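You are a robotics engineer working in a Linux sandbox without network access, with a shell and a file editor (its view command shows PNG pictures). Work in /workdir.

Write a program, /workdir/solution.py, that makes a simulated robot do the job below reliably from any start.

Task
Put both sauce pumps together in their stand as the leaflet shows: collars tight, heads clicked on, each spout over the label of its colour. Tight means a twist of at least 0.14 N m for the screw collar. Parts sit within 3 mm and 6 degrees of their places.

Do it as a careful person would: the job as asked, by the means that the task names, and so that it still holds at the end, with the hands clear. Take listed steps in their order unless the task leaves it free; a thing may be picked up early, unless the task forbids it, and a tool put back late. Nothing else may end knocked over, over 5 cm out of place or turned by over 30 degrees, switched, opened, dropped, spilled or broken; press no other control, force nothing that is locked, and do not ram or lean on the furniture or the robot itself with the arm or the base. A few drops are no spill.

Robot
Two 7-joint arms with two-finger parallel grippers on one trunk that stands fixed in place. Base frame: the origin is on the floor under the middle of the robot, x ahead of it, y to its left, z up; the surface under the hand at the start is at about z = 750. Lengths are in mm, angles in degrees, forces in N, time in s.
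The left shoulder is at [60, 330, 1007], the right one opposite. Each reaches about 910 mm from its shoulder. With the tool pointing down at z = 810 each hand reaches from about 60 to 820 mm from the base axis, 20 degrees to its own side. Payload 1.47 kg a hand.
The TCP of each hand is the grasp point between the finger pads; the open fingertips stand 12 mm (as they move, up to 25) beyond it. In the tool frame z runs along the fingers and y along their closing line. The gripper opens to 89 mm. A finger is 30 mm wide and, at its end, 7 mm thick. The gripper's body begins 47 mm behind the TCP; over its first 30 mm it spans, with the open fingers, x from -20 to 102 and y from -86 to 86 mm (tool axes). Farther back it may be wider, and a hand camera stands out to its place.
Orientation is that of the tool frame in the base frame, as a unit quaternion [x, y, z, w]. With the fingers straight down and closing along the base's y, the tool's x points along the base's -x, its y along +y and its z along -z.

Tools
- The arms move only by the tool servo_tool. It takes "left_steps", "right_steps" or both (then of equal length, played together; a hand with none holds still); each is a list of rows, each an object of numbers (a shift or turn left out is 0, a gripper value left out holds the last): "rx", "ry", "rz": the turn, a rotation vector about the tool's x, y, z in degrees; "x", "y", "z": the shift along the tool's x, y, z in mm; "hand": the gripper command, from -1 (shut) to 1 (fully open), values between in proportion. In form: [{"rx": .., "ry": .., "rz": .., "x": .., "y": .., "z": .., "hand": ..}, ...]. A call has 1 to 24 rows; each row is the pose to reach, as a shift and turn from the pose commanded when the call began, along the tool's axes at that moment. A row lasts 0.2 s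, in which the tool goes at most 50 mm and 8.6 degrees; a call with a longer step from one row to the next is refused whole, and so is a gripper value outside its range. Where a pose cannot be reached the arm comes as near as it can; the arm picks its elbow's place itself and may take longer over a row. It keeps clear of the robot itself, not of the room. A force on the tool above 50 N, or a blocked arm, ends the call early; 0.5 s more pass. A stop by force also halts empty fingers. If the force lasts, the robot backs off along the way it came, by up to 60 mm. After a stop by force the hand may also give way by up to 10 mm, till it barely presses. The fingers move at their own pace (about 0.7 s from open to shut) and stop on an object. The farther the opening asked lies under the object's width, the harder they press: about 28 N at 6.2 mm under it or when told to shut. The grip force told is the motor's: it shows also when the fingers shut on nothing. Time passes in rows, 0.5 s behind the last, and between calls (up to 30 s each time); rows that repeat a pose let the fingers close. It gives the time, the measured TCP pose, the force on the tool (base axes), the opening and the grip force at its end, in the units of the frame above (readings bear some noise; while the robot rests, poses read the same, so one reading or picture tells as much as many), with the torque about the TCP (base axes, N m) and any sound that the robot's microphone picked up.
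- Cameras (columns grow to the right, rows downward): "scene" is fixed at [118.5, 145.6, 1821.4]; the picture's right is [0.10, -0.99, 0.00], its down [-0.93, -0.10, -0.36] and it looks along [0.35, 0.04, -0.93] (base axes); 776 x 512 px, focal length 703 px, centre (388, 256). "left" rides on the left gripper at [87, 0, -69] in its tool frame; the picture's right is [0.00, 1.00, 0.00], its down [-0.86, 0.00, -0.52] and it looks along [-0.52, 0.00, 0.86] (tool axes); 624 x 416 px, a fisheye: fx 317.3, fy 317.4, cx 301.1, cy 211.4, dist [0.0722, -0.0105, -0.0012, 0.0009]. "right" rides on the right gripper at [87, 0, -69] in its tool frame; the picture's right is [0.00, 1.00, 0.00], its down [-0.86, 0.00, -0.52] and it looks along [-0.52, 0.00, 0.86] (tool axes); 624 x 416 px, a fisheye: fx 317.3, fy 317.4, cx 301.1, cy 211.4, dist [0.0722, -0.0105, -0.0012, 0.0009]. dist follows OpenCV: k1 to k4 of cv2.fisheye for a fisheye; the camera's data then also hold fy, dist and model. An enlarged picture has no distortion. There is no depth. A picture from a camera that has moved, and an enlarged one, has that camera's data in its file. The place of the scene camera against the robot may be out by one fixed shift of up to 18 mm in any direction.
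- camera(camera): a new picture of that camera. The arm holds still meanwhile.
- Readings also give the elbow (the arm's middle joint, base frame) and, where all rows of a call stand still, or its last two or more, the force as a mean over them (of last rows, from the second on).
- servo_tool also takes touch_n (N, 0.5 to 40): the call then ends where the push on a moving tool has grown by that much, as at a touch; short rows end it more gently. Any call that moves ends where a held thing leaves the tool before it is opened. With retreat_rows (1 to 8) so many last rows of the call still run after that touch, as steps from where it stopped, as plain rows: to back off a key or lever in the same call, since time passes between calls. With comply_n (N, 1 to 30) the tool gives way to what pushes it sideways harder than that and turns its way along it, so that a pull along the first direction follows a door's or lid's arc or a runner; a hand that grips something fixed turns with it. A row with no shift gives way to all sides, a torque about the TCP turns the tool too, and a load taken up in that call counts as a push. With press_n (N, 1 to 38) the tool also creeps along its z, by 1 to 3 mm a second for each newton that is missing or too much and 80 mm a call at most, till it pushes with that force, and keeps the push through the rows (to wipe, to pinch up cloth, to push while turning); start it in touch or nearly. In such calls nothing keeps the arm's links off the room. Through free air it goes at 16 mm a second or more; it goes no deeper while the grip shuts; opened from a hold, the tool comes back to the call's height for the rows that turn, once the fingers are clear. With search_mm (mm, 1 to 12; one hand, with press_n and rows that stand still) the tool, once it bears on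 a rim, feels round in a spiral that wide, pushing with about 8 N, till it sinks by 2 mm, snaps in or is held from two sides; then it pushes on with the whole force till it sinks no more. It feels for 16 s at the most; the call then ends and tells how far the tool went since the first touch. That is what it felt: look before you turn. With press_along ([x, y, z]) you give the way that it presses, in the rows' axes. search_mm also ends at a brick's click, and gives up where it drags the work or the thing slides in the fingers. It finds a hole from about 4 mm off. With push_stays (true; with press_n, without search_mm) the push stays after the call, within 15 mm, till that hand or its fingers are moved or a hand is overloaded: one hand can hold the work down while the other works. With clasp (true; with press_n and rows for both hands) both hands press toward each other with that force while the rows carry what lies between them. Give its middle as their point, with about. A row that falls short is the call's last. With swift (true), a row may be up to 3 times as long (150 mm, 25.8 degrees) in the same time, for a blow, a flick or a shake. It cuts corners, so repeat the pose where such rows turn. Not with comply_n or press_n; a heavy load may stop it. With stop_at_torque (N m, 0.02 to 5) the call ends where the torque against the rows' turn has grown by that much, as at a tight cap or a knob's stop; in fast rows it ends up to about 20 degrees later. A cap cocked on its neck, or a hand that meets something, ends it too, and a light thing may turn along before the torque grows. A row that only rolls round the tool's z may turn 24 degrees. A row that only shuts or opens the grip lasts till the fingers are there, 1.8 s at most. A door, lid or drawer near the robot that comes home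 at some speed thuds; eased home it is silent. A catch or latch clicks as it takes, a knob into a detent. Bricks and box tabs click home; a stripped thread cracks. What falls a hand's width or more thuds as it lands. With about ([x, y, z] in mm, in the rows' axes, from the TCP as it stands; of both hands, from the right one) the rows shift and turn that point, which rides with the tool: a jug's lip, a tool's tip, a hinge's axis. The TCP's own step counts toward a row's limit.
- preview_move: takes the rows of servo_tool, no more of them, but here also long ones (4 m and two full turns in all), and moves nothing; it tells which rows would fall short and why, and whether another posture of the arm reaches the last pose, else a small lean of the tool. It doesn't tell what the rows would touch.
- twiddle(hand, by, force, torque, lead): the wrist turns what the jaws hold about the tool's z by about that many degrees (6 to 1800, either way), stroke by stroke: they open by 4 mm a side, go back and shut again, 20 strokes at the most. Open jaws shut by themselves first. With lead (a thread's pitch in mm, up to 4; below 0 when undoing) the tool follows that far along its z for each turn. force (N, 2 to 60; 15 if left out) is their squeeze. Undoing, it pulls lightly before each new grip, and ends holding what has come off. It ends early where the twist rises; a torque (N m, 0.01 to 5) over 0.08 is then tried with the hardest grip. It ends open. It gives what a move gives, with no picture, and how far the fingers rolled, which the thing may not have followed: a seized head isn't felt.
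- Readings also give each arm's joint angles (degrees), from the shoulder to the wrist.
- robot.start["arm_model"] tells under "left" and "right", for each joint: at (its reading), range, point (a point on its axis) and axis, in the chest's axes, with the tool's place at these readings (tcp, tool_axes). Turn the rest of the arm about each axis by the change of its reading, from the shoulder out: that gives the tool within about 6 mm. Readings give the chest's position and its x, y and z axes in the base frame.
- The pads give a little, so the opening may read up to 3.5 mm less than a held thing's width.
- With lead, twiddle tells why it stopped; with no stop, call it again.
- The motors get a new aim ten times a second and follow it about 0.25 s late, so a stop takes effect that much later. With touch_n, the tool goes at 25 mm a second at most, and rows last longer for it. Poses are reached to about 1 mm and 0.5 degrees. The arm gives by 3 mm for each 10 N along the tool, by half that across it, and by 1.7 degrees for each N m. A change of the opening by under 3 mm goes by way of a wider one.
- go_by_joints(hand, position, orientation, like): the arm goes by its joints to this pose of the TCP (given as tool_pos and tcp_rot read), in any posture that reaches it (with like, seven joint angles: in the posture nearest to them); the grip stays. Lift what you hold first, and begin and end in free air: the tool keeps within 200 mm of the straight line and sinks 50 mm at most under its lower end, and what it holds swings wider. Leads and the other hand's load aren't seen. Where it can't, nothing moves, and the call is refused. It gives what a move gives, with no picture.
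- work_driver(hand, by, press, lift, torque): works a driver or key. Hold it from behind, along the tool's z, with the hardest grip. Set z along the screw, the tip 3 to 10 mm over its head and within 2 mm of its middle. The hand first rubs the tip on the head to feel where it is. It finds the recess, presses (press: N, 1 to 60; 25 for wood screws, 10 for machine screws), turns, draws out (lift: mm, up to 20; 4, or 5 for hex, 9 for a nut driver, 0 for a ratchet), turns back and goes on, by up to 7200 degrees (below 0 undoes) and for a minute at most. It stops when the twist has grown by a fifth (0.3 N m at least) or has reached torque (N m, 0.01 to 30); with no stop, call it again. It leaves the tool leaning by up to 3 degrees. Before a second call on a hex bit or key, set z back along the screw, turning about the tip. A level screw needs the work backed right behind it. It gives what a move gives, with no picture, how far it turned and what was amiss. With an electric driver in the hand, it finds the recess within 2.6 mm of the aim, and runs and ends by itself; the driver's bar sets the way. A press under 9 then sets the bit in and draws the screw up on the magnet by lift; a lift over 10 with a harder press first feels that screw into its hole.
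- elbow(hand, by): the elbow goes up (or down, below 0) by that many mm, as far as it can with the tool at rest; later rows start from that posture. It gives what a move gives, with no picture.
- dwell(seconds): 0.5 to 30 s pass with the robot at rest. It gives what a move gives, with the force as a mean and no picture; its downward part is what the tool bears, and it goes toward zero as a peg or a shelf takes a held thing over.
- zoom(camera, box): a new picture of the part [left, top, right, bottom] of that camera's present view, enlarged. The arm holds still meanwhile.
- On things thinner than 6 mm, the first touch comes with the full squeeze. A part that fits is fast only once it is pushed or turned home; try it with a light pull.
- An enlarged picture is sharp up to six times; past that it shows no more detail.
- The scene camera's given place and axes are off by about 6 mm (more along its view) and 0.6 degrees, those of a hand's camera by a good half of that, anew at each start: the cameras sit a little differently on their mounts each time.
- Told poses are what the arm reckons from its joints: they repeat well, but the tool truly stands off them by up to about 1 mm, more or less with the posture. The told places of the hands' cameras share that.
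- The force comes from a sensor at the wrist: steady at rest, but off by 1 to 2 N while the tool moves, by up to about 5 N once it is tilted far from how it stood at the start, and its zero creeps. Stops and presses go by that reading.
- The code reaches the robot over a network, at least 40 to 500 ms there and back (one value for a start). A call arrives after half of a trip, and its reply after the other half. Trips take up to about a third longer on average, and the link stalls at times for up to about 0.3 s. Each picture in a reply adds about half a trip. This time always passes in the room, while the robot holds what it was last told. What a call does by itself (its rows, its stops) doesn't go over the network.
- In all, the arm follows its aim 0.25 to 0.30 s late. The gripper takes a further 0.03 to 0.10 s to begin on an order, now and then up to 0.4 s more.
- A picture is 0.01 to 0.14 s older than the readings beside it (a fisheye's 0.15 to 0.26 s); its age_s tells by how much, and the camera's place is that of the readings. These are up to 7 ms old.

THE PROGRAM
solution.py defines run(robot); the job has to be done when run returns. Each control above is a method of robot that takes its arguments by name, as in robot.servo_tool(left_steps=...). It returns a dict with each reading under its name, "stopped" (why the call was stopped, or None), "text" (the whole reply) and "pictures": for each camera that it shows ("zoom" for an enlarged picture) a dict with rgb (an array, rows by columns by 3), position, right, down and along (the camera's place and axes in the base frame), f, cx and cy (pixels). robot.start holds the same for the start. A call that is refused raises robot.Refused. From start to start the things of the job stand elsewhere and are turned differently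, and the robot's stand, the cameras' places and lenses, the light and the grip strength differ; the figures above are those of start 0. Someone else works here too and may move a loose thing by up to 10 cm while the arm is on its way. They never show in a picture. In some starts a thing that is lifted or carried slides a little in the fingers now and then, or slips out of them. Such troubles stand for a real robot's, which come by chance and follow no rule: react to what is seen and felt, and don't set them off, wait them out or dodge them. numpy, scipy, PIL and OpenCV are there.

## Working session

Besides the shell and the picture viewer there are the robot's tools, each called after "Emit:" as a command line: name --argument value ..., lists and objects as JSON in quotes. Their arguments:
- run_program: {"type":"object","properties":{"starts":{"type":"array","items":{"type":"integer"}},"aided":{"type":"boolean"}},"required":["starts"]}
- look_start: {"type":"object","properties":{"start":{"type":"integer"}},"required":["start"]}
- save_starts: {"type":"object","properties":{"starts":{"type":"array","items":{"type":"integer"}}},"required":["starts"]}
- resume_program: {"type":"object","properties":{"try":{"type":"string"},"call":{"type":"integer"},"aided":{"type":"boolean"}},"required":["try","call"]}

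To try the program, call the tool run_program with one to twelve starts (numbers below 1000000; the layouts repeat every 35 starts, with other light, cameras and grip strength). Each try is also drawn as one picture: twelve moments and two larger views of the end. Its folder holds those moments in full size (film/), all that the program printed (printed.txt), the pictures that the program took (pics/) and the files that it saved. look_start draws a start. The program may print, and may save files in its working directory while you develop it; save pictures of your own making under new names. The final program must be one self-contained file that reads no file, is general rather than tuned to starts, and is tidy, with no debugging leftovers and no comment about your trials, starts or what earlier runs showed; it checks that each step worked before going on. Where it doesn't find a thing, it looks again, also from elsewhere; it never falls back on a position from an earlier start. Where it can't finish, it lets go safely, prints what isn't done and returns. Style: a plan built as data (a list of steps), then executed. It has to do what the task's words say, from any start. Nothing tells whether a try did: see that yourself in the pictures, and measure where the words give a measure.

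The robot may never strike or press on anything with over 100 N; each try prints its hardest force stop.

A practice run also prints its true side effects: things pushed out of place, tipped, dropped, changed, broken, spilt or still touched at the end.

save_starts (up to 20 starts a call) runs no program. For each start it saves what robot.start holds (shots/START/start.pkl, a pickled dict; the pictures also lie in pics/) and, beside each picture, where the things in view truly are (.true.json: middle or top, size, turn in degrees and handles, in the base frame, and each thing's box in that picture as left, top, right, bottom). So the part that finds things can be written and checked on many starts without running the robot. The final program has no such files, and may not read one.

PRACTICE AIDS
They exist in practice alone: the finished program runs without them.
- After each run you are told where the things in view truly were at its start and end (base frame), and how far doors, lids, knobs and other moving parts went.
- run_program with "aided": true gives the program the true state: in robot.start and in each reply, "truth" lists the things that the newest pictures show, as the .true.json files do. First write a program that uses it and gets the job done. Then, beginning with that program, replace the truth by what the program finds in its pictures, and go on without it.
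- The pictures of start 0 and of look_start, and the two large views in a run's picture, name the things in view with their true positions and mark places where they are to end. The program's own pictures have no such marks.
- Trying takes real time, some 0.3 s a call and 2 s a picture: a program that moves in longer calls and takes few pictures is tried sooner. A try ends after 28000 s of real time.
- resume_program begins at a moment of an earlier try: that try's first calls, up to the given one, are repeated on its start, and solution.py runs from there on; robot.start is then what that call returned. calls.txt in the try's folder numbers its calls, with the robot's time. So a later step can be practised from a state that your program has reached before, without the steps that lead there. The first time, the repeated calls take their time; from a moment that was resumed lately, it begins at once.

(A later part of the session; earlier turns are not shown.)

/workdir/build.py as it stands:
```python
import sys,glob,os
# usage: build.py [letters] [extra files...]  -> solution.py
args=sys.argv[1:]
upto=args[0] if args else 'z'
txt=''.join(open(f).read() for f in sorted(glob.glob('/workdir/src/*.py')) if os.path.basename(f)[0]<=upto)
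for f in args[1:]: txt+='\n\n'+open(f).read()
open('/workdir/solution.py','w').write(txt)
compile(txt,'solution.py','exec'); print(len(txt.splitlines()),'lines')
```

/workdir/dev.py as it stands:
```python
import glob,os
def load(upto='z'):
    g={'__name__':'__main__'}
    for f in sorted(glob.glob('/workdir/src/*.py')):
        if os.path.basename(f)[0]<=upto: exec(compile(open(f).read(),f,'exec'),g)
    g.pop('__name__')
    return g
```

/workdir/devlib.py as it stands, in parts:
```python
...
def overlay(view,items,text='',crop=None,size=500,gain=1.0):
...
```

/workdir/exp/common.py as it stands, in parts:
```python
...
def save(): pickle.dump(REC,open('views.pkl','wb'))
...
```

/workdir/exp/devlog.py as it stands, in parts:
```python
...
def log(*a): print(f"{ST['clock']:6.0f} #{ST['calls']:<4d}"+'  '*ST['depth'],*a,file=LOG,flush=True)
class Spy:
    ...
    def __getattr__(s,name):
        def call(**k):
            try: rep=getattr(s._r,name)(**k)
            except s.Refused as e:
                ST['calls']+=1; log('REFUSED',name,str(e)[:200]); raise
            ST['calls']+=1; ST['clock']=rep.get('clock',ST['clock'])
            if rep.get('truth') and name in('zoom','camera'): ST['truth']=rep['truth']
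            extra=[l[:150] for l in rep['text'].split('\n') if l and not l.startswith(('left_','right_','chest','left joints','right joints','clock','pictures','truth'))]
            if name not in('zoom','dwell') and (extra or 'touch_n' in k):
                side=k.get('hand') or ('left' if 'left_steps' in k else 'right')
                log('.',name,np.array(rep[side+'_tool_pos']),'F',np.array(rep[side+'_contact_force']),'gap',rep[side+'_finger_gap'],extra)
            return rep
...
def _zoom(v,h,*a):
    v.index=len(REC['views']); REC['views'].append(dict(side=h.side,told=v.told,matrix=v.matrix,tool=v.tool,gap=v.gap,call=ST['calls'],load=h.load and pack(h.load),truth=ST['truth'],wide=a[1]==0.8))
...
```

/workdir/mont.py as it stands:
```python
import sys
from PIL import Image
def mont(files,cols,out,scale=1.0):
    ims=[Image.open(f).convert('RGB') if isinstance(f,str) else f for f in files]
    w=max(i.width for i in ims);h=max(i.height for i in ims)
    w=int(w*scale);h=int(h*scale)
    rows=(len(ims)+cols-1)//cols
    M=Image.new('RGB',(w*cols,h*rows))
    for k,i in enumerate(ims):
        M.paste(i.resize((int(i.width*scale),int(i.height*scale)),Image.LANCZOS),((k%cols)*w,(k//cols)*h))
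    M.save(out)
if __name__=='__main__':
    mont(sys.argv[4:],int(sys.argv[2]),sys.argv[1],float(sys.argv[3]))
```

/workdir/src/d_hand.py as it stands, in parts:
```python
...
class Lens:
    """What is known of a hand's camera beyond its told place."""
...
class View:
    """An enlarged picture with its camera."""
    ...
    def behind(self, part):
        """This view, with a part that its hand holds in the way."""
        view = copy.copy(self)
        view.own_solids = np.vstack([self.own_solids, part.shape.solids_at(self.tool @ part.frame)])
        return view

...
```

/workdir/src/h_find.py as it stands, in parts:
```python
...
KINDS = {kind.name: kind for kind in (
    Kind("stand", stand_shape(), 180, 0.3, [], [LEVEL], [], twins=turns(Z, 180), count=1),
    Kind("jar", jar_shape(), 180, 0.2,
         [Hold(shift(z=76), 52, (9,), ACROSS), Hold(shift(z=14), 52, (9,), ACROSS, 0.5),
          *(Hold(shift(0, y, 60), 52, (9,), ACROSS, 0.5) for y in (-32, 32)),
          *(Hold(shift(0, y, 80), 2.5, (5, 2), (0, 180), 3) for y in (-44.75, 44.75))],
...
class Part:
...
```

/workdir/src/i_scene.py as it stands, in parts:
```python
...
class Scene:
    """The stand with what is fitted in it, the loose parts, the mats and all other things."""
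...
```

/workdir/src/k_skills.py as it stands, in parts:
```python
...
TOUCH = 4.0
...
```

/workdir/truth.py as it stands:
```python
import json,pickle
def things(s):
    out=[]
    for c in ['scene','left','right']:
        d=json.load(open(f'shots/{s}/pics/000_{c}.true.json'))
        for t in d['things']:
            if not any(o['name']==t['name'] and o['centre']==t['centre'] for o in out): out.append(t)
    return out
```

Emit:
run_program --starts '[3,4,5]' --aided true

```text
start 3: the program ran to its end; ended at 1110 s after 645 calls; force stops 0; side effects: none; picture: runs/017_start3/film.png
truly, at the start (base frame, mm): pump stand middle [515.0, 130.0, 774.0], turned -97.0 degrees; sauce jar middle [594.0, 505.0, 800.0], turned -40.0 degrees; jar lid middle [431.0, 463.0, 767.0], turned 164.0 degrees; pump barrel middle [346.0, -268.0, 811.0], turned -71.0 degrees; valve ball middle [469.0, -37.0, 757.0], turned 131.0 degrees; pump spring middle [364.0, -51.0, 781.0], turned 176.0 degrees; pump plunger middle [395.0, -122.0, 792.0], turned -147.0 degrees; sauce jar middle [544.0, 309.0, 802.0], turned 77.0 degrees; jar lid middle [387.0, 317.0, 767.0], turned -79.0 degrees; pump barrel middle [413.0, -226.0, 811.0], turned 79.0 degrees; valve ball middle [401.0, -24.0, 757.0], turned 100.0 degrees; pump spring middle [629.0, -41.0, 781.0], turned -139.0 degrees; pump plunger middle [458.0, -216.0, 792.0], turned 90.0 degrees; screw collar middle [530.0, -194.0, 766.0], turned -43.0 degrees; red pump head middle [377.0, 66.0, 762.0], turned -101.0 degrees; screw collar middle [636.0, -143.0, 758.0], turned 5.0 degrees
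truly, at the end (base frame, mm): pump stand middle [515.0, 130.0, 774.0], turned -97.0 degrees; sauce jar middle [510.0, 84.0, 802.0], turned -97.0 degrees; jar lid middle [521.0, 176.0, 849.0], turned -99.0 degrees; pump barrel middle [520.0, 175.0, 819.0], turned 169.0 degrees; valve ball middle [520.0, 175.0, 775.0], turned 60.0 degrees; pump spring middle [511.0, 84.0, 806.0], turned 23.0 degrees; pump plunger middle [521.0, 176.0, 872.0], turned 66.0 degrees; sauce jar middle [520.0, 176.0, 802.0], turned 82.0 degrees; jar lid middle [510.0, 84.0, 849.0], turned -97.0 degrees; pump barrel middle [510.0, 84.0, 819.0], turned -8.0 degrees; valve ball middle [510.0, 84.0, 775.0], turned 123.0 degrees; pump spring middle [520.0, 175.0, 807.0], turned -129.0 degrees; pump plunger middle [511.0, 84.0, 871.0], turned 127.0 degrees; screw collar middle [511.0, -142.0, 766.0], turned 125.0 degrees; red pump head middle [377.0, 66.0, 762.0], turned -101.0 degrees; screw collar middle [520.0, 175.0, 868.0], turned 54.0 degrees
While trying to fit the collar of the green pump: the collar did not go in.
While trying to fit the collar of the green pump: the collar did not go in.
While trying to fit the collar of the green pump: the collar did not go in.
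While trying to fit the collar of the green pump: the collar did not go in.
While trying to fit the collar of the green pump: the collar did not go in.
While trying to fit the collar of the green pump: the fingers did not close well on the collar.
Not done: fit the collar of the green pump; tighten the collar of the green pump; fit the head of the red pump; fit the head of the green pump
sim 1110.0 real 1443 calls 645 views 106

start 4: the program ran to its end; ended at 2912 s after 1206 calls; force stops 0; side effects: none; picture: runs/017_start4/film.png
truly, at the start (base frame, mm): pump stand middle [540.0, 188.0, 774.0], turned 84.0 degrees; sauce jar middle [585.0, 472.0, 802.0], turned 128.0 degrees; jar lid middle [447.0, 409.0, 767.0], turned 20.0 degrees; pump barrel middle [618.0, -42.0, 803.0], turned -3.0 degrees; valve ball middle [476.0, -41.0, 765.0], turned 11.0 degrees; pump spring middle [422.0, 1.0, 789.0], turned 36.0 degrees; pump plunger middle [412.0, 96.0, 784.0], turned -110.0 degrees; sauce jar middle [389.0, 266.0, 794.0], turned -32.0 degrees; jar lid middle [627.0, 606.0, 764.0], turned 34.0 degrees; pump barrel middle [389.0, 160.0, 803.0], turned 68.0 degrees; valve ball middle [469.0, -114.0, 765.0], turned -76.0 degrees; pump spring middle [558.0, -91.0, 789.0], turned 36.0 degrees; pump plunger middle [427.0, -277.0, 784.0], turned 53.0 degrees; screw collar middle [596.0, -284.0, 758.0], turned 97.0 degrees; red pump head middle [433.0, -348.0, 762.0], turned 110.0 degrees; screw collar middle [332.0, -32.0, 766.0], turned -23.0 degrees
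truly, at the end (base frame, mm): pump stand middle [540.0, 188.0, 774.0], turned 84.0 degrees; sauce jar middle [545.0, 234.0, 802.0], turned 83.0 degrees; jar lid middle [535.0, 144.0, 849.0], turned -96.0 degrees; pump barrel middle [546.0, 234.0, 819.0], turned 83.0 degrees; valve ball middle [546.0, 234.0, 775.0], turned -170.0 degrees; pump spring middle [535.0, 145.0, 807.0], turned 141.0 degrees; pump plunger middle [536.0, 144.0, 872.0], turned -93.0 degrees; sauce jar middle [535.0, 143.0, 802.0], turned -96.0 degrees; jar lid middle [546.0, 234.0, 849.0], turned 82.0 degrees; pump barrel middle [535.0, 144.0, 819.0], turned 83.0 degrees; valve ball middle [535.0, 144.0, 775.0], turned 74.0 degrees; pump spring middle [546.0, 234.0, 806.0], turned -55.0 degrees; pump plunger middle [546.0, 234.0, 871.0], turned -87.0 degrees; screw collar middle [535.0, 144.0, 868.0], turned -28.0 degrees; red pump head middle [559.0, 139.0, 906.0], turned 77.0 degrees; screw collar middle [546.0, 234.0, 868.0], turned 85.0 degrees
While trying to fit the spring of the red pump: no spring was found that can be taken.
While trying to fit the spring of the green pump: no spring was found that can be taken.
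While trying to fit the head of the red pump: the plunger is not where it was thought to be.
While trying to fit the head of the red pump: the plunger is not where it was thought to be.
While trying to fit the head of the red pump: no red head was found that can be taken.
While trying to fit the head of the red pump: no red head was found that can be taken.
While trying to fit the head of the red pump: no red head was found that can be taken.
While trying to fit the head of the red pump: no red head was found that can be taken.
Not done: fit the head of the red pump; fit the head of the green pump
sim 2911.3 real 3889 calls 1206 views 295

start 5: the program ran to its end; ended at 1425 s after 762 calls; force stops 0; side effects: none; picture: runs/017_start5/film.png
truly, at the start (base frame, mm): pump stand middle [501.0, 106.0, 774.0], turned -105.0 degrees; sauce jar middle [594.0, 466.0, 802.0], turned -82.0 degrees; jar lid middle [492.0, 520.0, 765.0], turned -13.0 degrees; pump barrel middle [460.0, -110.0, 811.0], turned 2.0 degrees; valve ball middle [592.0, -142.0, 765.0], turned -89.0 degrees; pump spring middle [714.0, -341.0, 781.0], turned 153.0 degrees; pump plunger middle [702.0, -47.0, 784.0], turned 75.0 degrees; sauce jar middle [751.0, 445.0, 794.0], turned -26.0 degrees; jar lid middle [529.0, 285.0, 765.0], turned 38.0 degrees; pump barrel middle [589.0, -184.0, 811.0], turned -96.0 degrees; valve ball middle [719.0, 36.0, 757.0], turned -38.0 degrees; pump spring middle [450.0, -231.0, 789.0], turned 93.0 degrees; pump plunger middle [657.0, -254.0, 792.0], turned 7.0 degrees; screw collar middle [657.0, 202.0, 758.0], turned -56.0 degrees; red pump head middle [513.0, -202.0, 770.0], turned -41.0 degrees; screw collar middle [653.0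, -327.0, 758.0], turned -2.0 degrees
truly, at the end (base frame, mm): pump stand middle [501.0, 106.0, 774.0], turned -105.0 degrees; sauce jar middle [513.0, 150.0, 802.0], turned -106.0 degrees; jar lid middle [513.0, 150.0, 849.0], turned 73.0 degrees; pump barrel middle [512.0, 150.0, 819.0], turned 73.0 degrees; valve ball middle [487.0, 62.0, 779.0], turned -96.0 degrees; pump spring middle [512.0, 150.0, 806.0], turned 168.0 degrees; pump plunger middle [487.0, 62.0, 876.0], turned -58.0 degrees; sauce jar middle [488.0, 62.0, 802.0], turned 75.0 degrees; jar lid middle [488.0, 62.0, 849.0], turned 75.0 degrees; pump barrel middle [487.0, 62.0, 823.0], turned 149.0 degrees; valve ball middle [512.0, 150.0, 775.0], turned -89.0 degrees; pump spring middle [487.0, 62.0, 811.0], turned -98.0 degrees; pump plunger middle [512.0, 150.0, 871.0], turned 32.0 degrees; screw collar middle [512.0, 150.0, 868.0], turned -59.0 degrees; red pump head middle [491.0, 160.0, 906.0], turned -116.0 degrees; screw collar middle [487.0, 62.0, 873.0], turned 72.0 degrees
While trying to fit the head of the green pump: the head did not go in.
While trying to fit the head of the green pump: the head did not go in.
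While trying to fit the head of the green pump: the head did not go in.
While trying to fit the head of the green pump: the head did not go in.
While trying to fit the head of the green pump: the head did not go in.
While trying to fit the head of the green pump: the head did not go in.
Not done: fit the head of the green pump
sim 1425.3 real 1807 calls 762 views 123
```

```bash
cd /workdir
cut -c1-230 runs/017_start3/log.txt | sed 's/the call ended at row/ROW/' | head -120
```

```text
     0 #0    == find the stand and the parts
    54 #34   scene0 10 views: bal:2.8 jar:2.7 bal:2.3 gh:2.2 lid:2.1(t7) col:2.1 rh:2.0 lid:1.8(t5) col:1.6 bar:1.5 spr:1.4 bar:1.3 plu:1.3 jar:1.8(t94) spr:1.2(t27) missing {'plunger': 1}
   112 #53   scene1 16 views: jar:2.7 jar:2.7(t7) lid:2.5 bal:2.5 rh:2.2 gh:2.2 lid:2.1 bal:2.0 col:1.9 spr:1.6 bar:1.5 col:1.4(t11) spr:1.3 bar:1.3 plu:1.2 plu:1.1 missing {}
   112 #53   == fit the jar of the red pump
   112 #53   pick jar [543.2 308.2 801.3] t0 cost 1.1 left tilt 0 yaw -13 tip [-0.  0. 67.] w52.0
   147 #57     fit0 v16 jar b=2.51 d=[-0.4  0.7 -0.9] r=[-0.1 -0.1 -0. ] tilt 0.1 err [-1.2 -0.1 -1.5] truetilt 0
   151 #58     . servo_tool [542.6 308.5 886.4] F [ 0.1  0.2 -0.2] gap 73.9 []
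   152 #60     fit1 v17 jar b=2.42 d=[-0.1 -0.1  0.1] r=[0.  0.1 0. ] tilt 0.0 err [-1.3 -0.2 -1.5] truetilt 0
   156 #62     . servo_tool [543.1 308.5 845. ] F [-0.1  0.4  0. ] gap 66.0 []
   159 #64     gap 52.1 sq 27.8
   159 #64   insert jar red [519.7 174.9 758. ]
   164 #69     fit2 v18 held jar b=2.22 d=[-0.3 -0.3  0.3] r=[-0.1  0.3  0.2] tilt 0.5 err [-1.8  0.4 -0.9] truetilt 0
   164 #69     fit3 v18 stand b=2.56 d=[-0.5  0.6 -0.4] r=[ 0.4  0.1 -0.1] tilt 0.4 err [-1.5 -0.2 -0.4] truetilt 0
   168 #70     . servo_tool [520.1 175.4 894.8] F [-0.2  0.1 -0.8] gap 52.1 []
   169 #72     fit4 v19 held jar b=2.32 d=[ 0.2 -0.1  0.4] r=[ 0.  0. -0.] tilt 0.6 err [-1.2 -0.4 -1. ] truetilt 1
   169 #72     fit5 v19 stand b=2.38 d=[ 0.   0.1 -0.1] r=[0.1 0.1 0. ] tilt 0.5 err [-1.5 -0.  -0.6] truetilt 0
   174 #74     . servo_tool [520.3 175.1 845.4] F [-0.6  0.4  0.3] gap 52.1 ["stopped in row 17 (left hand): the force on the tool changed by as much as was asked; the commanded pose now lies on the row's line, as far along as t"]
   174 #74     let_go foot [519.6 174.7 757.3]
   178 #78   fit6 v20 jar b=2.52 d=[-0.   0.4 -0.6] r=[-0.  -0.3 -0.2] tilt 0.1 err [-1.2  0.1 -1.4] truetilt 0
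   178 #78   == fit the jar of the green pump
   178 #78   pick jar [593.3 504.2 799.1] t7 cost 1.9 left tilt 7 yaw 49 tip [ 0. -6. 67.] w52.0
   183 #83     fit7 v21 jar b=3.04 d=[-0.3 -0.7 -0.6] r=[-0.1 -0.  -0.1] tilt 7.1 err [-1.  -1.5 -1.4] truetilt 7
   187 #84     . servo_tool [597.8 517.9 882.8] F [-0.5  0.4  0.1] gap 73.9 []
   188 #86     fit8 v22 jar b=2.89 d=[-0.1 -0.   0. ] r=[-0.   0.  -0.1] tilt 7.1 err [-1.1 -1.5 -1.4] truetilt 7
   192 #88     . servo_tool [597.5 513.8 842. ] F [-0.7  0.5 -0.2] gap 66.0 []
   195 #90     gap 52.1 sq 27.3
   195 #90   insert jar green [507.7  84.5 757.1]
   202 #95     fit9 v23 held jar b=2.63 d=[-0.   0.   0.3] r=[ 0.1  0.3 -0.1] tilt 0.9 err [-1.7  0.2 -1.1] truetilt 1
   202 #95     fit10 v23 stand b=1.95 d=[-0.3 -0.3 -0. ] r=[0.  0.1 0. ] tilt 0.6 err [-1.8 -0.3 -0.6] truetilt 0
   206 #96     . servo_tool [514.6  82.  894.8] F [-0.3  0.5 -1.1] gap 52.1 []
   207 #98     fit11 v24 held jar b=2.32 d=[0.2 0.1 0.3] r=[ 0.1 -0.2 -0.1] tilt 0.5 err [-1.8  0.1 -1.2] truetilt 0
   207 #98     fit12 v24 stand b=1.88 d=[-0.   0.6 -0.1] r=[0.  0.1 0. ] tilt 0.7 err [-1.8  0.2 -0.7] truetilt 0
   212 #100    . servo_tool [514.2  82.8 845.8] F [-0.5  0.5 -0.1] gap 52.1 ["stopped in row 17 (left hand): the force on the tool changed by as much as was asked; the commanded pose now lies on the row's line, as far along as t"]
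   212 #100    let_go foot [507.1  84.4 757.6]
   216 #104  fit13 v25 jar b=2.66 d=[ 0.5 -0.2 -0.8] r=[-0.4 -0.6 -0. ] tilt 0.2 err [-2.  -0.3 -1.3] truetilt 0
   216 #104  == fit the lid of the red pump
   216 #104  pick lid [429.9 462.8 766.4] t3 cost 0.5 left tilt 3 yaw -106 tip [0. 0. 6.] w54
   224 #110    fit14 v26 lid b=3.29 d=[ 0.8  0.1 -0.2] r=[-0.1  0.9  0.3] tilt 1.6 err [-0.2 -0.1 -0.8] truetilt 0
   228 #111    . servo_tool [428.9 462.7 825.1] F [0.  0.4 0.2] gap 76.1 []
   229 #113    fit15 v27 lid b=3.39 d=[0.1 0.1 0. ] r=[-0.   1.1  0.1] tilt 0.6 err [-0.2 -0.  -0.8] truetilt 0
   233 #115    . servo_tool [429.8 463.3 784.7] F [-0.6  0.3  0. ] gap 67.9 []
   236 #117    gap 54.0 sq 27.7
   236 #117  insert lid red [519.7 175.2 839.8]
   244 #122    fit16 v28 held lid b=3.20 d=[-1.3  0.1  0.4] r=[-0.2  0.3 -0.1] tilt 1.1 err [-0.8 -0.2 -1.3] truetilt 1
   244 #122    fit17 v28 jar b=2.22 d=[-0.  -0.1 -0. ] r=[0. 0. 0.] tilt 0.1 err [-1.2 -0.  -0.2] truetilt 0
   245 #123    . servo_tool [521.5 174.1 882.5] F [ 0.2  0.4 -0.4] gap 54.0 []
   246 #125    fit18 v29 held lid b=2.91 d=[-0.2  0.1 -0. ] r=[-0.1  0.1  0.1] tilt 0.7 err [-1.1  0.3 -1.1] truetilt 0
   246 #125    fit19 v29 jar b=2.46 d=[-0.2  0.  -0. ] r=[-0.  0.  0.] tilt 0.1 err [-1.4 -0.  -0.3] truetilt 0
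   250 #127    . servo_tool [521.6 174.4 866.9] F [-0.2  0.4  0.7] gap 54.0 ["stopped in row 8 (left hand): the force on the tool changed by as much as was asked; the commanded pose now lies on the row's line, as far along as th"]
   250 #127    let_go foot [520.  174.8 839.2]
   254 #131  fit20 v30 lid b=3.41 d=[ 0.1 -0.3 -0.3] r=[-0.2 -0.4 -0.1] tilt 0.2 err [-0.9 -0.6 -0.9] truetilt 0
   254 #131  == fit the lid of the green pump
   254 #131  pick lid [385.7 316.1 766.8] t2 cost 0.8 left tilt 2 yaw 11 tip [-0.  0.  6.] w54
   260 #137    fit21 v31 lid b=3.39 d=[ 0.2  0.8 -0.4] r=[ 0.7  0.3 -0. ] tilt 1.3 err [-1.1 -0.1 -0.6] truetilt 0
   264 #138    . servo_tool [385.6 317.7 824.8] F [-0.4  0.4  0.3] gap 76.1 []
   265 #140    fit22 v32 lid b=3.17 d=[-0.1 -0.  -0.2] r=[ 0.7  0.4 -0. ] tilt 0.6 err [-1.1 -0.1 -0.8] truetilt 0
   270 #142    . servo_tool [385.9 316.8 784.3] F [-0.5  0.2  0.2] gap 67.9 []
   273 #144    gap 54.0 sq 28.4
   273 #144  insert lid green [508.   83.6 838.9]
   279 #149    fit23 v33 held lid b=3.13 d=[-0.5 -0.2  0.1] r=[0.1 0.1 0.7] tilt 0.7 err [-0.9 -0.  -0.8] truetilt 1
   279 #149    fit24 v33 jar b=2.24 d=[ 0.3  0.1 -0. ] r=[-0. -0.  0.] tilt 0.2 err [-1.7 -0.2 -1.1] truetilt 0
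   281 #150    . servo_tool [508.1  82.9 880.4] F [-0.3  0.  -0.4] gap 54.0 []
   282 #152    fit25 v34 held lid b=3.07 d=[0.  0.2 0.2] r=[ 0.2 -0.  -0. ] tilt 0.8 err [-1.2 -0.1 -1. ] truetilt 1
   282 #152    fit26 v34 jar b=2.14 d=[-0.1  0.1  0. ] r=[-0. -0.  0.] tilt 0.1 err [-1.8 -0.1 -1. ] truetilt 0
   286 #154    . servo_tool [509.3  83.3 866.6] F [-0.2  0.4  0.3] gap 54.0 ["stopped in row 8 (left hand): the force on the tool changed by as much as was asked; the commanded pose now lies on the row's line, as far along as th"]
   286 #154    let_go foot [508.9  83.3 839.5]
   289 #158  fit27 v35 lid b=3.57 d=[ 0.2 -0.2 -0.5] r=[-0.2 -0.3 -0.1] tilt 0.3 err [-0.8  0.1 -0.8] truetilt 0
   289 #158  == fit the barrel of the red pump
   289 #158  pick barrel [ 345.9 -268.5  811.5] t0 cost 0.0 left tilt 0 yaw 19 tip [-0.   0.  94.5] w26.8
   296 #163    fit28 v36 barrel b=2.57 d=[-0.6  0.4 -0.2] r=[-0.1 -0.1  0.1] tilt 0.1 err [-0.7 -0.1  0.3] truetilt 0
   300 #164    . servo_tool [ 345.2 -267.5  917.4] F [-0.1 -0.3  0.2] gap 49.2 []
   301 #166    fit29 v37 barrel b=2.58 d=[-0.1 -0.  -0.3] r=[0. 0. 0.] tilt 0.1 err [-0.9 -0.1  0. ] truetilt 0
   305 #168    . servo_tool [ 345.1 -268.2  877.4] F [-0.4  0.5 -0.2] gap 40.8 []
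   308 #170    gap 26.9 sq 27.4
   308 #170  insert barrel red [519.5 175.2 765.7]
   316 #175    fit30 v38 held barrel b=2.44 d=[ 0.4 -1.  -0.6] r=[-0.1 -0.3  0.1] tilt 0.5 err [ 0.4 -0.6 -0.1] truetilt 1
   316 #175    fit31 v38 lid b=2.72 d=[ 1.1 -0.1 -0.1] r=[-0. -0.  0.] tilt 0.2 err [ 0.3 -0.7 -0.1] truetilt 0
   318 #176    . servo_tool [522.8 174.4 983.3] F [ 0.1  0.2 -1.1] gap 26.9 []
   319 #178    fit32 v39 held barrel b=2.56 d=[-0.4  0.2  0.2] r=[ 0.   0.2 -0.3] tilt 0.6 err [ 0.   0.1 -0.2] truetilt 1
   319 #178    fit33 v39 lid b=2.84 d=[-0.1  0.1 -0.1] r=[-0.  0.  0.] tilt 0.2 err [ 0.2 -0.6 -0.2] truetilt 0
   325 #180    . servo_tool [520.7 174.6 886.6] F [-0.3 -0.2 -1.2] gap 26.9 []
   326 #181    . servo_tool [522.2 174.6 885.6] F [-0.4 -0.3 -0.2] gap 26.9 ["stopped in row 2 (left hand): the force on the tool changed by as much as was asked; the commanded pose now lies on the row's line, as far along as th"]
   326 #181    let_go foot [521.1 174.6 765.6]
   330 #185  fit34 v40 barrel b=3.12 d=[0.1 0.  0.3] r=[ 0.4 -0.2  0.2] tilt 0.9 err [-0.4  0.3 -0. ] truetilt 0
   330 #185  == fit the barrel of the green pump
   330 #185  pick barrel [ 412.5 -226.7  811.3] t0 cost 0.2 left tilt 0 yaw 169 tip [-0.   0.  94.5] w26.8
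   335 #189    fit35 v41 barrel b=2.46 d=[-0.3 -0.3 -0.1] r=[ 0.2 -0.2 -0.2] tilt 0.1 err [-0.8 -1.1  0.2] truetilt 0
   338 #190    . servo_tool [ 412.2 -227.6  917. ] F [-0.5  0.4  0. ] gap 49.2 []
   340 #192    fit36 v42 barrel b=2.39 d=[ 0.1  0.1 -0.3] r=[ 0.  -0.  -0.1] tilt 0.1 err [-0.7 -0.9 -0.1] truetilt 0
   344 #194    . servo_tool [ 412.5 -226.7  877.5] F [-0.6  0.1 -0.2] gap 41.3 []
   346 #196    gap 26.9 sq 27.8
   346 #196  insert barrel green [508.5  83.8 764.9]
   359 #202    fit37 v43 held barrel b=3.02 d=[-0.8 -0.8 -0. ] r=[-0.  -0.4  0. ] tilt 0.5 err [-1.  -0.5 -0. ] truetilt 0
   359 #202    fit38 v43 lid b=3.30 d=[-0.4 -0.7 -0. ] r=[ 0. -0. -0.] tilt 0.3 err [-1.3 -0.6 -0.8] truetilt 0
   361 #203    . servo_tool [510.5  82.1 980.6] F [-0.2 -0.1 -1.1] gap 26.9 []
   362 #205    fit39 v44 held barrel b=3.02 d=[ 0.1 -0.3  0.1] r=[-0.  -0.1  0.1] tilt 0.5 err [-0.7 -0.5 -0.4] truetilt 0
   362 #205    fit40 v44 lid b=3.29 d=[ 0.  -0.1 -0. ] r=[ 0. -0.  0.] tilt 0.3 err [-1.2 -0.7 -0.8] truetilt 0
   369 #207    . servo_tool [510.7  83.4 885.7] F [-0.3  0.1 -0.1] gap 26.9 []
   370 #208    . servo_tool [510.3  83.7 885.4] F [-0.7  0.6  0.7] gap 26.9 ["stopped in row 2 (left hand): the force on the tool changed by as much as was asked; the commanded pose now lies on the row's line, as far along as th"]
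   370 #208    let_go foot [508.5  83.6 765.9]
   374 #212  fit41 v45 barrel b=2.90 d=[-0.3 -0.7  0.4] r=[-0.4  0.   0. ] tilt 0.3 err [-1.6 -0.5  0.3] truetilt 0
   374 #212  == fit the ball of the red pump
   374 #212  pick ball [468.6 -37.9 758.3] t0 cost 3.5 left tilt 0 yaw -150 tip [-0.  0.  2.] w14
   384 #217    fit42 v46 ball b=3.10 d=[-0.5 -0.2 -0.2] r=[0. 0. 0.] tilt 0.0 err [-0.9 -1.   1. ] truetilt 0
   388 #218    . servo_tool [468.4 -37.2 818. ] F [-0.4  0.1 -0.2] gap 36.5 []
   389 #220    fit43 v47 ball b=3.01 d=[ 0.  -0.  -0.2] r=[0. 0. 0.] tilt 0.0 err [-0.9 -1.1  0.8] truetilt 0
   393 #222    . servo_tool [467.9 -38.5 777.9] F [-0.5 -0.2 -0.4] gap 28.3 []
   395 #224    gap 13.9 sq 27.5
   395 #224  insert ball red [521.  174.4 767.5]
   400 #228    fit44 v48 held ball b=2.46 d=[-0.2 -0.5 -0.3] r=[0. 0. 0.] tilt 0.6 err [ 0.2 -1.4  0.3] truetilt 2
   400 #228    fit45 v48 barrel b=3.20 d=[0.1 0.  0. ] r=[ 0. -0.  0.] tilt 0.9 err [-0.3  0.3 -0.5] truetilt 0
   402 #229    . servo_tool [522.1 173.5 907.7] F [-0.4  0.1 -0.2] gap 13.9 []
   403 #231    fit46 v49 held ball b=2.25 d=[-0. -0. -0.] r=[0. 0. 0.] tilt 0.6 err [ 0.1 -1.3  0.4] truetilt 2
   403 #231    fit47 v49 barrel b=3.26 d=[0. 0. 0.] r=[ 0.  -0.   0.1] tilt 0.9 err [-0.3  0.3 -0.4] truetilt 0
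   405 #233    . servo_tool [521.6 172.9 899.2] F [-0.3 -0.1 -0.3] gap 13.9 []
   405 #233    let_go foot [521.4 173.1 871.6]
   406 #234      . servo_tool [521.6 172.9 899.3] F [-0.2 -0.1 -0.5] gap 28.3 ['heard: thud']
   408 #235  peek ball
   414 #239  == fit the ball of the green pump
   414 #239  pick ball [400.7 -24.7 758.1] t0 cost 3.8 left tilt 0 yaw -150 tip [-0. -0.  2.] w14
```

```bash
cd /workdir && sed -i 's/extra=\[l\[:150\] for l in rep/extra=[l.replace("(left hand)","").replace("(right hand)","").replace("the force on the tool changed by as much as was asked","TOUCH").split("; the commanded pose")[0][:110] for l in rep/' exp/devlog.py && cat > lg.sh <<'E'
#!/bin/bash
# lg.sh run from-pattern nlines
sed -e 's/ (left hand): the force on the tool changed by as much as was asked.*/ TOUCH/; s/ (right hand): the force on the tool changed by as much as was asked.*/ TOUCH/; s/servo_tool //; s/truetilt/tt/' runs/$1/log.txt | grep -v '\] gap [0-9.]* \[\]$' | grep -m1 -A${3:-40} -- "$2" | cut -c1-200 | tr -s ' '
E
chmod +x lg.sh; ./lg.sh 017_start3 "collar of the red" 75
```

```text
 622 #378 == fit the collar of the red pump
 622 #378 pick collar [ 635.7 -143.4 757.5] t2 cost 0.7 right tilt 2 yaw 90 tip [ 0. -0. 4.] w37.2
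 635 #385 fit80 v76 collar b=2.29 d=[ 0.4 0.5 -0.5] r=[ 0.8 -0.5 -0. ] tilt 1.2 err [ 0.1 0.1 -1. ] tt 0
 640 #388 fit81 v77 collar b=2.33 d=[-0.1 0.2 0.4] r=[ 0.6 -0.7 -0. ] tilt 1.0 err [ 0. 0.2 -0.6] tt 0
 647 #392 gap 37.7 sq 27.1
 647 #392 insert collar red [521.7 173.4 867.1]
 653 #396 fit82 v78 held collar b=2.52 d=[-0.3 -0.1 0.1] r=[ 0.1 -0. -0. ] tilt 0.8 err [-0.2 -0.7 -0.3] tt 1
 653 #396 fit83 v78 barrel b=2.67 d=[-0.1 -0.6 0. ] r=[-0. -0. -0.1] tilt 0.8 err [ 0.5 -0.4 -0.3] tt 0
 653 #396 fit84 v78 plunger b=2.21 d=[-0.3 0.5 -0. ] r=[-1.3 0.1 -0. ] tilt 1.4 err [-0.7 0.5 -1.4] tt 2
 656 #399 fit85 v79 held collar b=2.61 d=[-0.3 0.2 -0.2] r=[0.2 0.1 0. ] tilt 1.0 err [-0.4 -0.2 -0.3] tt 1
 656 #399 fit86 v79 barrel b=2.55 d=[-0.1 -0. 0. ] r=[-0.1 -0.1 -0. ] tilt 0.8 err [ 0.5 -0.4 -0.3] tt 0
 656 #399 fit87 v79 plunger b=2.33 d=[-0.3 0. -0. ] r=[-0.4 -0.1 0. ] tilt 1.8 err [-1. 0.5 -1.4] tt 2
 663 #401 let_go foot [521.1 173.3 866.5]
 666 #405 fit88 v80 collar b=2.11 d=[-0.1 -0.1 0.1] r=[0.1 0.3 0. ] tilt 1.1 err [ 0.1 -0.8 -0.4] tt 0
 666 #405 == tighten the collar of the red pump
 676 #411 fit89 v81 collar b=1.49 d=[-0.4 0.4 0.2] r=[ 0.1 -0.4 -0. ] tilt 0.9 err [-0.3 -0.4 0.4] tt 0
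 680 #414 fit90 v82 collar b=1.71 d=[ 0. -0. -0.5] r=[-0.2 -1. -0. ] tilt 0.7 err [-0.3 -0.4 -0.2] tt 0
 734 #417 . twiddle [520.5 174.7 892.1] F [-0.7 -0.2 0.2] gap 55.7 ['fingers rolled: 720.0', 'strokes: 6']
 772 #418 . twiddle [521.6 175.1 890.5] F [-0.5 -0.3 -0.1] gap 55.9 ['fingers rolled: 371.0', 'strokes: 5', 'stopped: the twist at the wrist rose to the torque asked for']
 774 #421 fit91 v83 collar b=1.41 d=[-1.7 2.1 0.7] r=[-0.3 -1. -0. ] tilt 0.5 err [-0.3 0. 0.3] tt 0
 774 #421 == fit the collar of the green pump
 774 #421 pick collar [ 529.7 -194.7 765.5] t11 cost 1.9 right tilt 11 yaw 46 tip [0. 0. 7.] w37.2
 786 #428 fit92 v84 collar b=2.03 d=[-0.9 -0.5 -1.8] r=[ 7.3 -6.2 -0.1] tilt 1.8 err [-1.2 -1.2 -2.3] tt 0
 791 #431 fit93 v85 collar b=2.24 d=[0.1 0. 0. ] r=[ 0.6 -0.9 -0. ] tilt 0.8 err [-1.1 -1.2 -2.3] tt 0
 798 #435 gap 37.9 sq 27.6
 798 #435 insert collar green [508.6 81.7 866.7]
 804 #439 fit94 v86 held collar b=2.65 d=[ 0.8 -1.4 1.5] r=[-1.2 -0.6 0. ] tilt 0.6 err [ 0.1 0.3 -1.3] tt 0
 804 #439 fit95 v86 barrel b=3.02 d=[1.6 1.9 0. ] r=[0. 0. 0.] tilt 0.3 err [-0. -0.6 -0.8] tt 0
 804 #439 fit96 v86 plunger b=1.51 d=[-1.4 0.5 0. ] r=[-0.7 -1.7 0.1] tilt 2.7 err [-2.3 3.1 0.3] tt 1
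 807 #442 fit97 v87 held collar b=2.57 d=[ 0. -0.3 0.1] r=[-0.1 -0.1 -0. ] tilt 0.1 err [ 0.3 -0.9 -1. ] tt 1
 807 #442 fit98 v87 barrel b=2.84 d=[ 0.1 -0.1 0.1] r=[0. 0. 0.] tilt 0.3 err [ 0. -0.7 -0.7] tt 0
 807 #442 fit99 v87 plunger b=1.23 d=[-0.3 0.2 -0. ] r=[-0.2 -0.4 0. ] tilt 3.1 err [-2.6 3.3 0.3] tt 1
 811 #444 . [507. 91.2 921.4] F [ 0.1 -0.5 0.7] gap 37.9 ["stopped in row 13 TOUCH
 814 #446 . [508.6 89.2 921.4] F [-0.1 -0.2 0.5] gap 37.9 ["stopped in row 6 TOUCH
 816 #448 . [507.4 91.4 921.6] F [-0.4 -0.6 0.3] gap 37.9 ["stopped in row 6 TOUCH
 819 #450 . [506.2 90.4 921.4] F [-0.1 -0.1 0.3] gap 37.9 ["stopped in row 5 TOUCH
 821 #452 . [508.3 90.4 921.4] F [ 0.2 -0.7 1. ] gap 37.9 ["stopped in row 6 TOUCH
 824 #454 . [508.7 88. 921.5] F [ 0.2 -0.3 0.6] gap 37.9 ["stopped in row 5 TOUCH
 826 #456 . [505.7 92.6 921.5] F [ 0. -0.3 0.6] gap 37.9 ["stopped in row 6 TOUCH
 826 #456 !! While trying to fit the collar of the green pump: the collar did not go in.
 826 #456 set_down [ 528.8 -195.2 755.7] tilt 1
 836 #461 . [ 530.6 -194.3 786.2] F [-0.8 0.1 -0.2] gap 37.9 ["stopped in row 6 TOUCH
 836 #461 let_go foot [ 529. -195. 757.3]
 838 #463 pick collar [ 529.1 -195. 765.3] t1 cost 1.6 right tilt 1 yaw 55 tip [ 0. -0. 4.] w37.2
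 848 #469 fit100 v88 collar b=2.45 d=[ 0.3 -0.4 -0.2] r=[ 0.6 -0.5 -0. ] tilt 0.7 err [-0.6 -0.4 -1. ] tt 0
 853 #472 fit101 v89 collar b=2.51 d=[0. 0. 0.1] r=[ 0.3 -0.5 -0. ] tilt 0.8 err [-0.6 -0.3 -0.9] tt 0
 860 #476 gap 37.2 sq 28.5
 860 #476 insert collar green [510.3 83.4 866.8]
 867 #480 fit102 v90 held collar b=2.50 d=[ 0.2 -0.3 0. ] r=[-0.1 0. 0. ] tilt 0.3 err [ 0.4 -0.7 -0.9] tt 1
 867 #480 fit103 v90 barrel b=2.97 d=[0. 0.2 0. ] r=[0. 0. 0.] tilt 0.3 err [ 0.1 -0.5 -0.7] tt 0
 867 #480 fit104 v90 plunger b=0.76 d=[-0.4 0.9 -0. ] r=[-1.1 -0.4 -0. ] tilt 4.2 err [-2.9 4.2 0.2] tt 1
 870 #483 fit105 v91 held collar b=2.63 d=[ 0.2 -0.1 0.1] r=[-0.3 -0.1 -0. ] tilt 0.1 err [ 0.3 -0.6 -1.1] tt 1
 870 #483 fit106 v91 barrel b=2.94 d=[0.1 0.1 0.1] r=[0. 0. 0.] tilt 0.4 err [ 0.2 -0.4 -0.6] tt 0
 870 #483 fit107 v91 plunger b=0.88 d=[-0. 0.1 -0. ] r=[-0.2 -0. -0. ] tilt 4.4 err [-2.9 4.3 0.2] tt 1
 874 #485 . [506.1 92. 920.3] F [0.3 0. 0.3] gap 37.2 ["stopped in row 12 TOUCH
 877 #487 . [506.9 91.2 920. ] F [-0.2 0.1 0.1] gap 37.2 ["stopped in row 6 TOUCH
 879 #489 . [505.1 93.2 919.8] F [0.5 0.1 1.2] gap 37.2 ["stopped in row 6 TOUCH
 882 #491 . [505.1 91.3 919.8] F [ 0.3 -0.1 0.4] gap 37.2 ["stopped in row 6 TOUCH
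 884 #493 . [507.1 92.9 919.9] F [ 0.2 -0.4 1. ] gap 37.2 ["stopped in row 6 TOUCH
 887 #495 . [507.5 90.2 919.9] F [ 0.1 -0.4 0.7] gap 37.2 ["stopped in row 6 TOUCH
 890 #497 . [504.5 94.4 920. ] F [-0.3 0. 0.8] gap 37.2 ["stopped in row 6 TOUCH
 890 #497 !! While trying to fit the collar of the green pump: the collar did not go in.
 890 #497 set_down [ 529.4 -195.2 757.1] tilt 1
 900 #502 . [ 528.9 -196.5 787.1] F [-0.1 0. -0.5] gap 36.7 ["stopped in row 6 TOUCH
 900 #502 let_go foot [ 529.5 -195. 758.9]
 903 #504 pick collar [ 529.5 -195.1 766.9] t1 cost 1.6 right tilt 1 yaw 55 tip [0. 0. 4.] w37.2
 909 #510 fit108 v92 collar b=2.54 d=[ 0.2 0.2 -0.5] r=[ 0.5 -0.3 -0. ] tilt 1.2 err [-0.2 0.1 0.4] tt 0
 914 #513 fit109 v93 collar b=2.52 d=[-0.2 -0.1 -0.7] r=[ 0. -0.2 -0. ] tilt 1.3 err [-0.4 -0.1 -0.3] tt 0
 921 #517 gap 36.7 sq 28.0
 921 #517 insert collar green [510.5 83.6 866.9]
 928 #522 fit110 v94 held collar b=2.53 d=[-0.1 -0.3 0. ] r=[ 0. 0.2 -0. ] tilt 0.3 err [ 0.9 -0.7 -0.9] tt 1
 928 #522 fit111 v94 barrel b=2.93 d=[-0. 0.1 0. ] r=[ 0. 0. -0.] tilt 0.4 err [ 0.1 -0.4 -0.6] tt 0
 928 #522 fit112 v94 plunger b=0.68 d=[-0. -0.1 -0. ] r=[-0.1 0.2 -0. ] tilt 4.4 err [-2.9 4.3 0.2] tt 1
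 931 #525 fit113 v95 held collar b=2.66 d=[ 0.1 -0. -0. ] r=[-0.1 0.1 0. ] tilt 0.4 err [-0.1 -0.7 -0.3] tt 1
 931 #525 fit114 v95 barrel b=2.98 d=[0. 0.1 0.1] r=[ 0. 0. -0.] tilt 0.4 err [ 0.1 -0.3 -0.5] tt 0
 931 #525 fit115 v95 plunger b=0.64 d=[-0.1 -0.1 -0. ] r=[-0.1 0.1 -0. ] tilt 4.4 err [-3. 4.2 0.2] tt 1
```

```bash
cd /workdir && cat >> devlib.py <<'E'
import glob
class Run:
    def __init__(s,name):
        s.name=name; s.R=pickle.load(open(f'runs/{name}/rec.pkl','rb')); s.lens={k:Lens(d) for k,d in s.R['lens'].items()}
        for k,o in s.R['offsets'].items(): s.lens[k].offset=o
        s.files=sorted(glob.glob(f'runs/{name}/pics/*_zoom.png'),key=lambda f:int(os.path.basename(f).split('_')[0])); s.cache={}
    def view(s,i,behind=False):
        if i not in s.cache:
            r=s.R['views'][i]; v=View.__new__(View); v.__dict__.update(r); v.lens=s.lens[r['side']]; v.index=i
            v.rgb=np.array(Image.open(s.files[i]).convert('RGB')); s.cache[i]=v
        v=s.cache[i]
        return v.behind(unpack(v.load)) if behind and v.load else v
    def fit(s,k):
        f=dict(s.R['fits'][k]); f['views']=[s.view(i,b) for i,b in zip(f['views'],f['behind'])]
        f['guess'],f['result']=unpack(f['guess']),unpack(f['result']); f['blockers']=[unpack(p) for p in f['blockers']]; return f
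    def scene(s,d):
        S=Scene(); S.stand=d['stand'] and unpack(d['stand']); S.loose=[unpack(p) for p in d['loose']]; S.pumps={c:{n:unpack(p) for n,p in q.items()} for c,q in d['pumps'].items()}
        S.clutter,S.mats,S.area=d['clutter'].astype(float),d['mats'],d['area']; return S
def unpack(p): return Part(KINDS[p[0]],p[1],p[2])
def sheet(ims,cols=4,out='v/a.png'):
    w,h=ims[0].size; W=Image.new('RGB',(w*min(cols,len(ims)),h*((len(ims)+cols-1)//cols)))
    for i,im in enumerate(ims): W.paste(im,(w*(i%cols),h*(i//cols)))
    W.save(out)
E
cat > showfit.py <<'E'
from devlib import *
ims=[]
for a in sys.argv[1:]:
    if 'start' in a: R=Run(a); continue
    if a[0]=='v': ims.append(overlay(R.view(int(a[1:])),[],f'{R.name} {a}',size=440)); continue
    f=R.fit(int(a)); r=f['result']
    ims.append(overlay(f['views'][-1],[(r.shape,r.frame,(0,255,0))],f'{R.name} fit{a} {r.kind.name} {r.belief:.2f}',crop=1.5,size=440))
sheet(ims)
E
python3 showfit.py 017_start3 84 87 96 99 104 v48 v50 v56; ./lg.sh 017_start3 "== fit the ball of the green" 200 | grep -A1 peek
```

```text
 453 #264 peek ball
 456 #268 == fit the spring of the red pump
--
 493 #292 peek spring
 500 #296 == fit the spring of the green pump
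--
 540 #321 peek spring
 544 #325 == fit the plunger of the red pump
```

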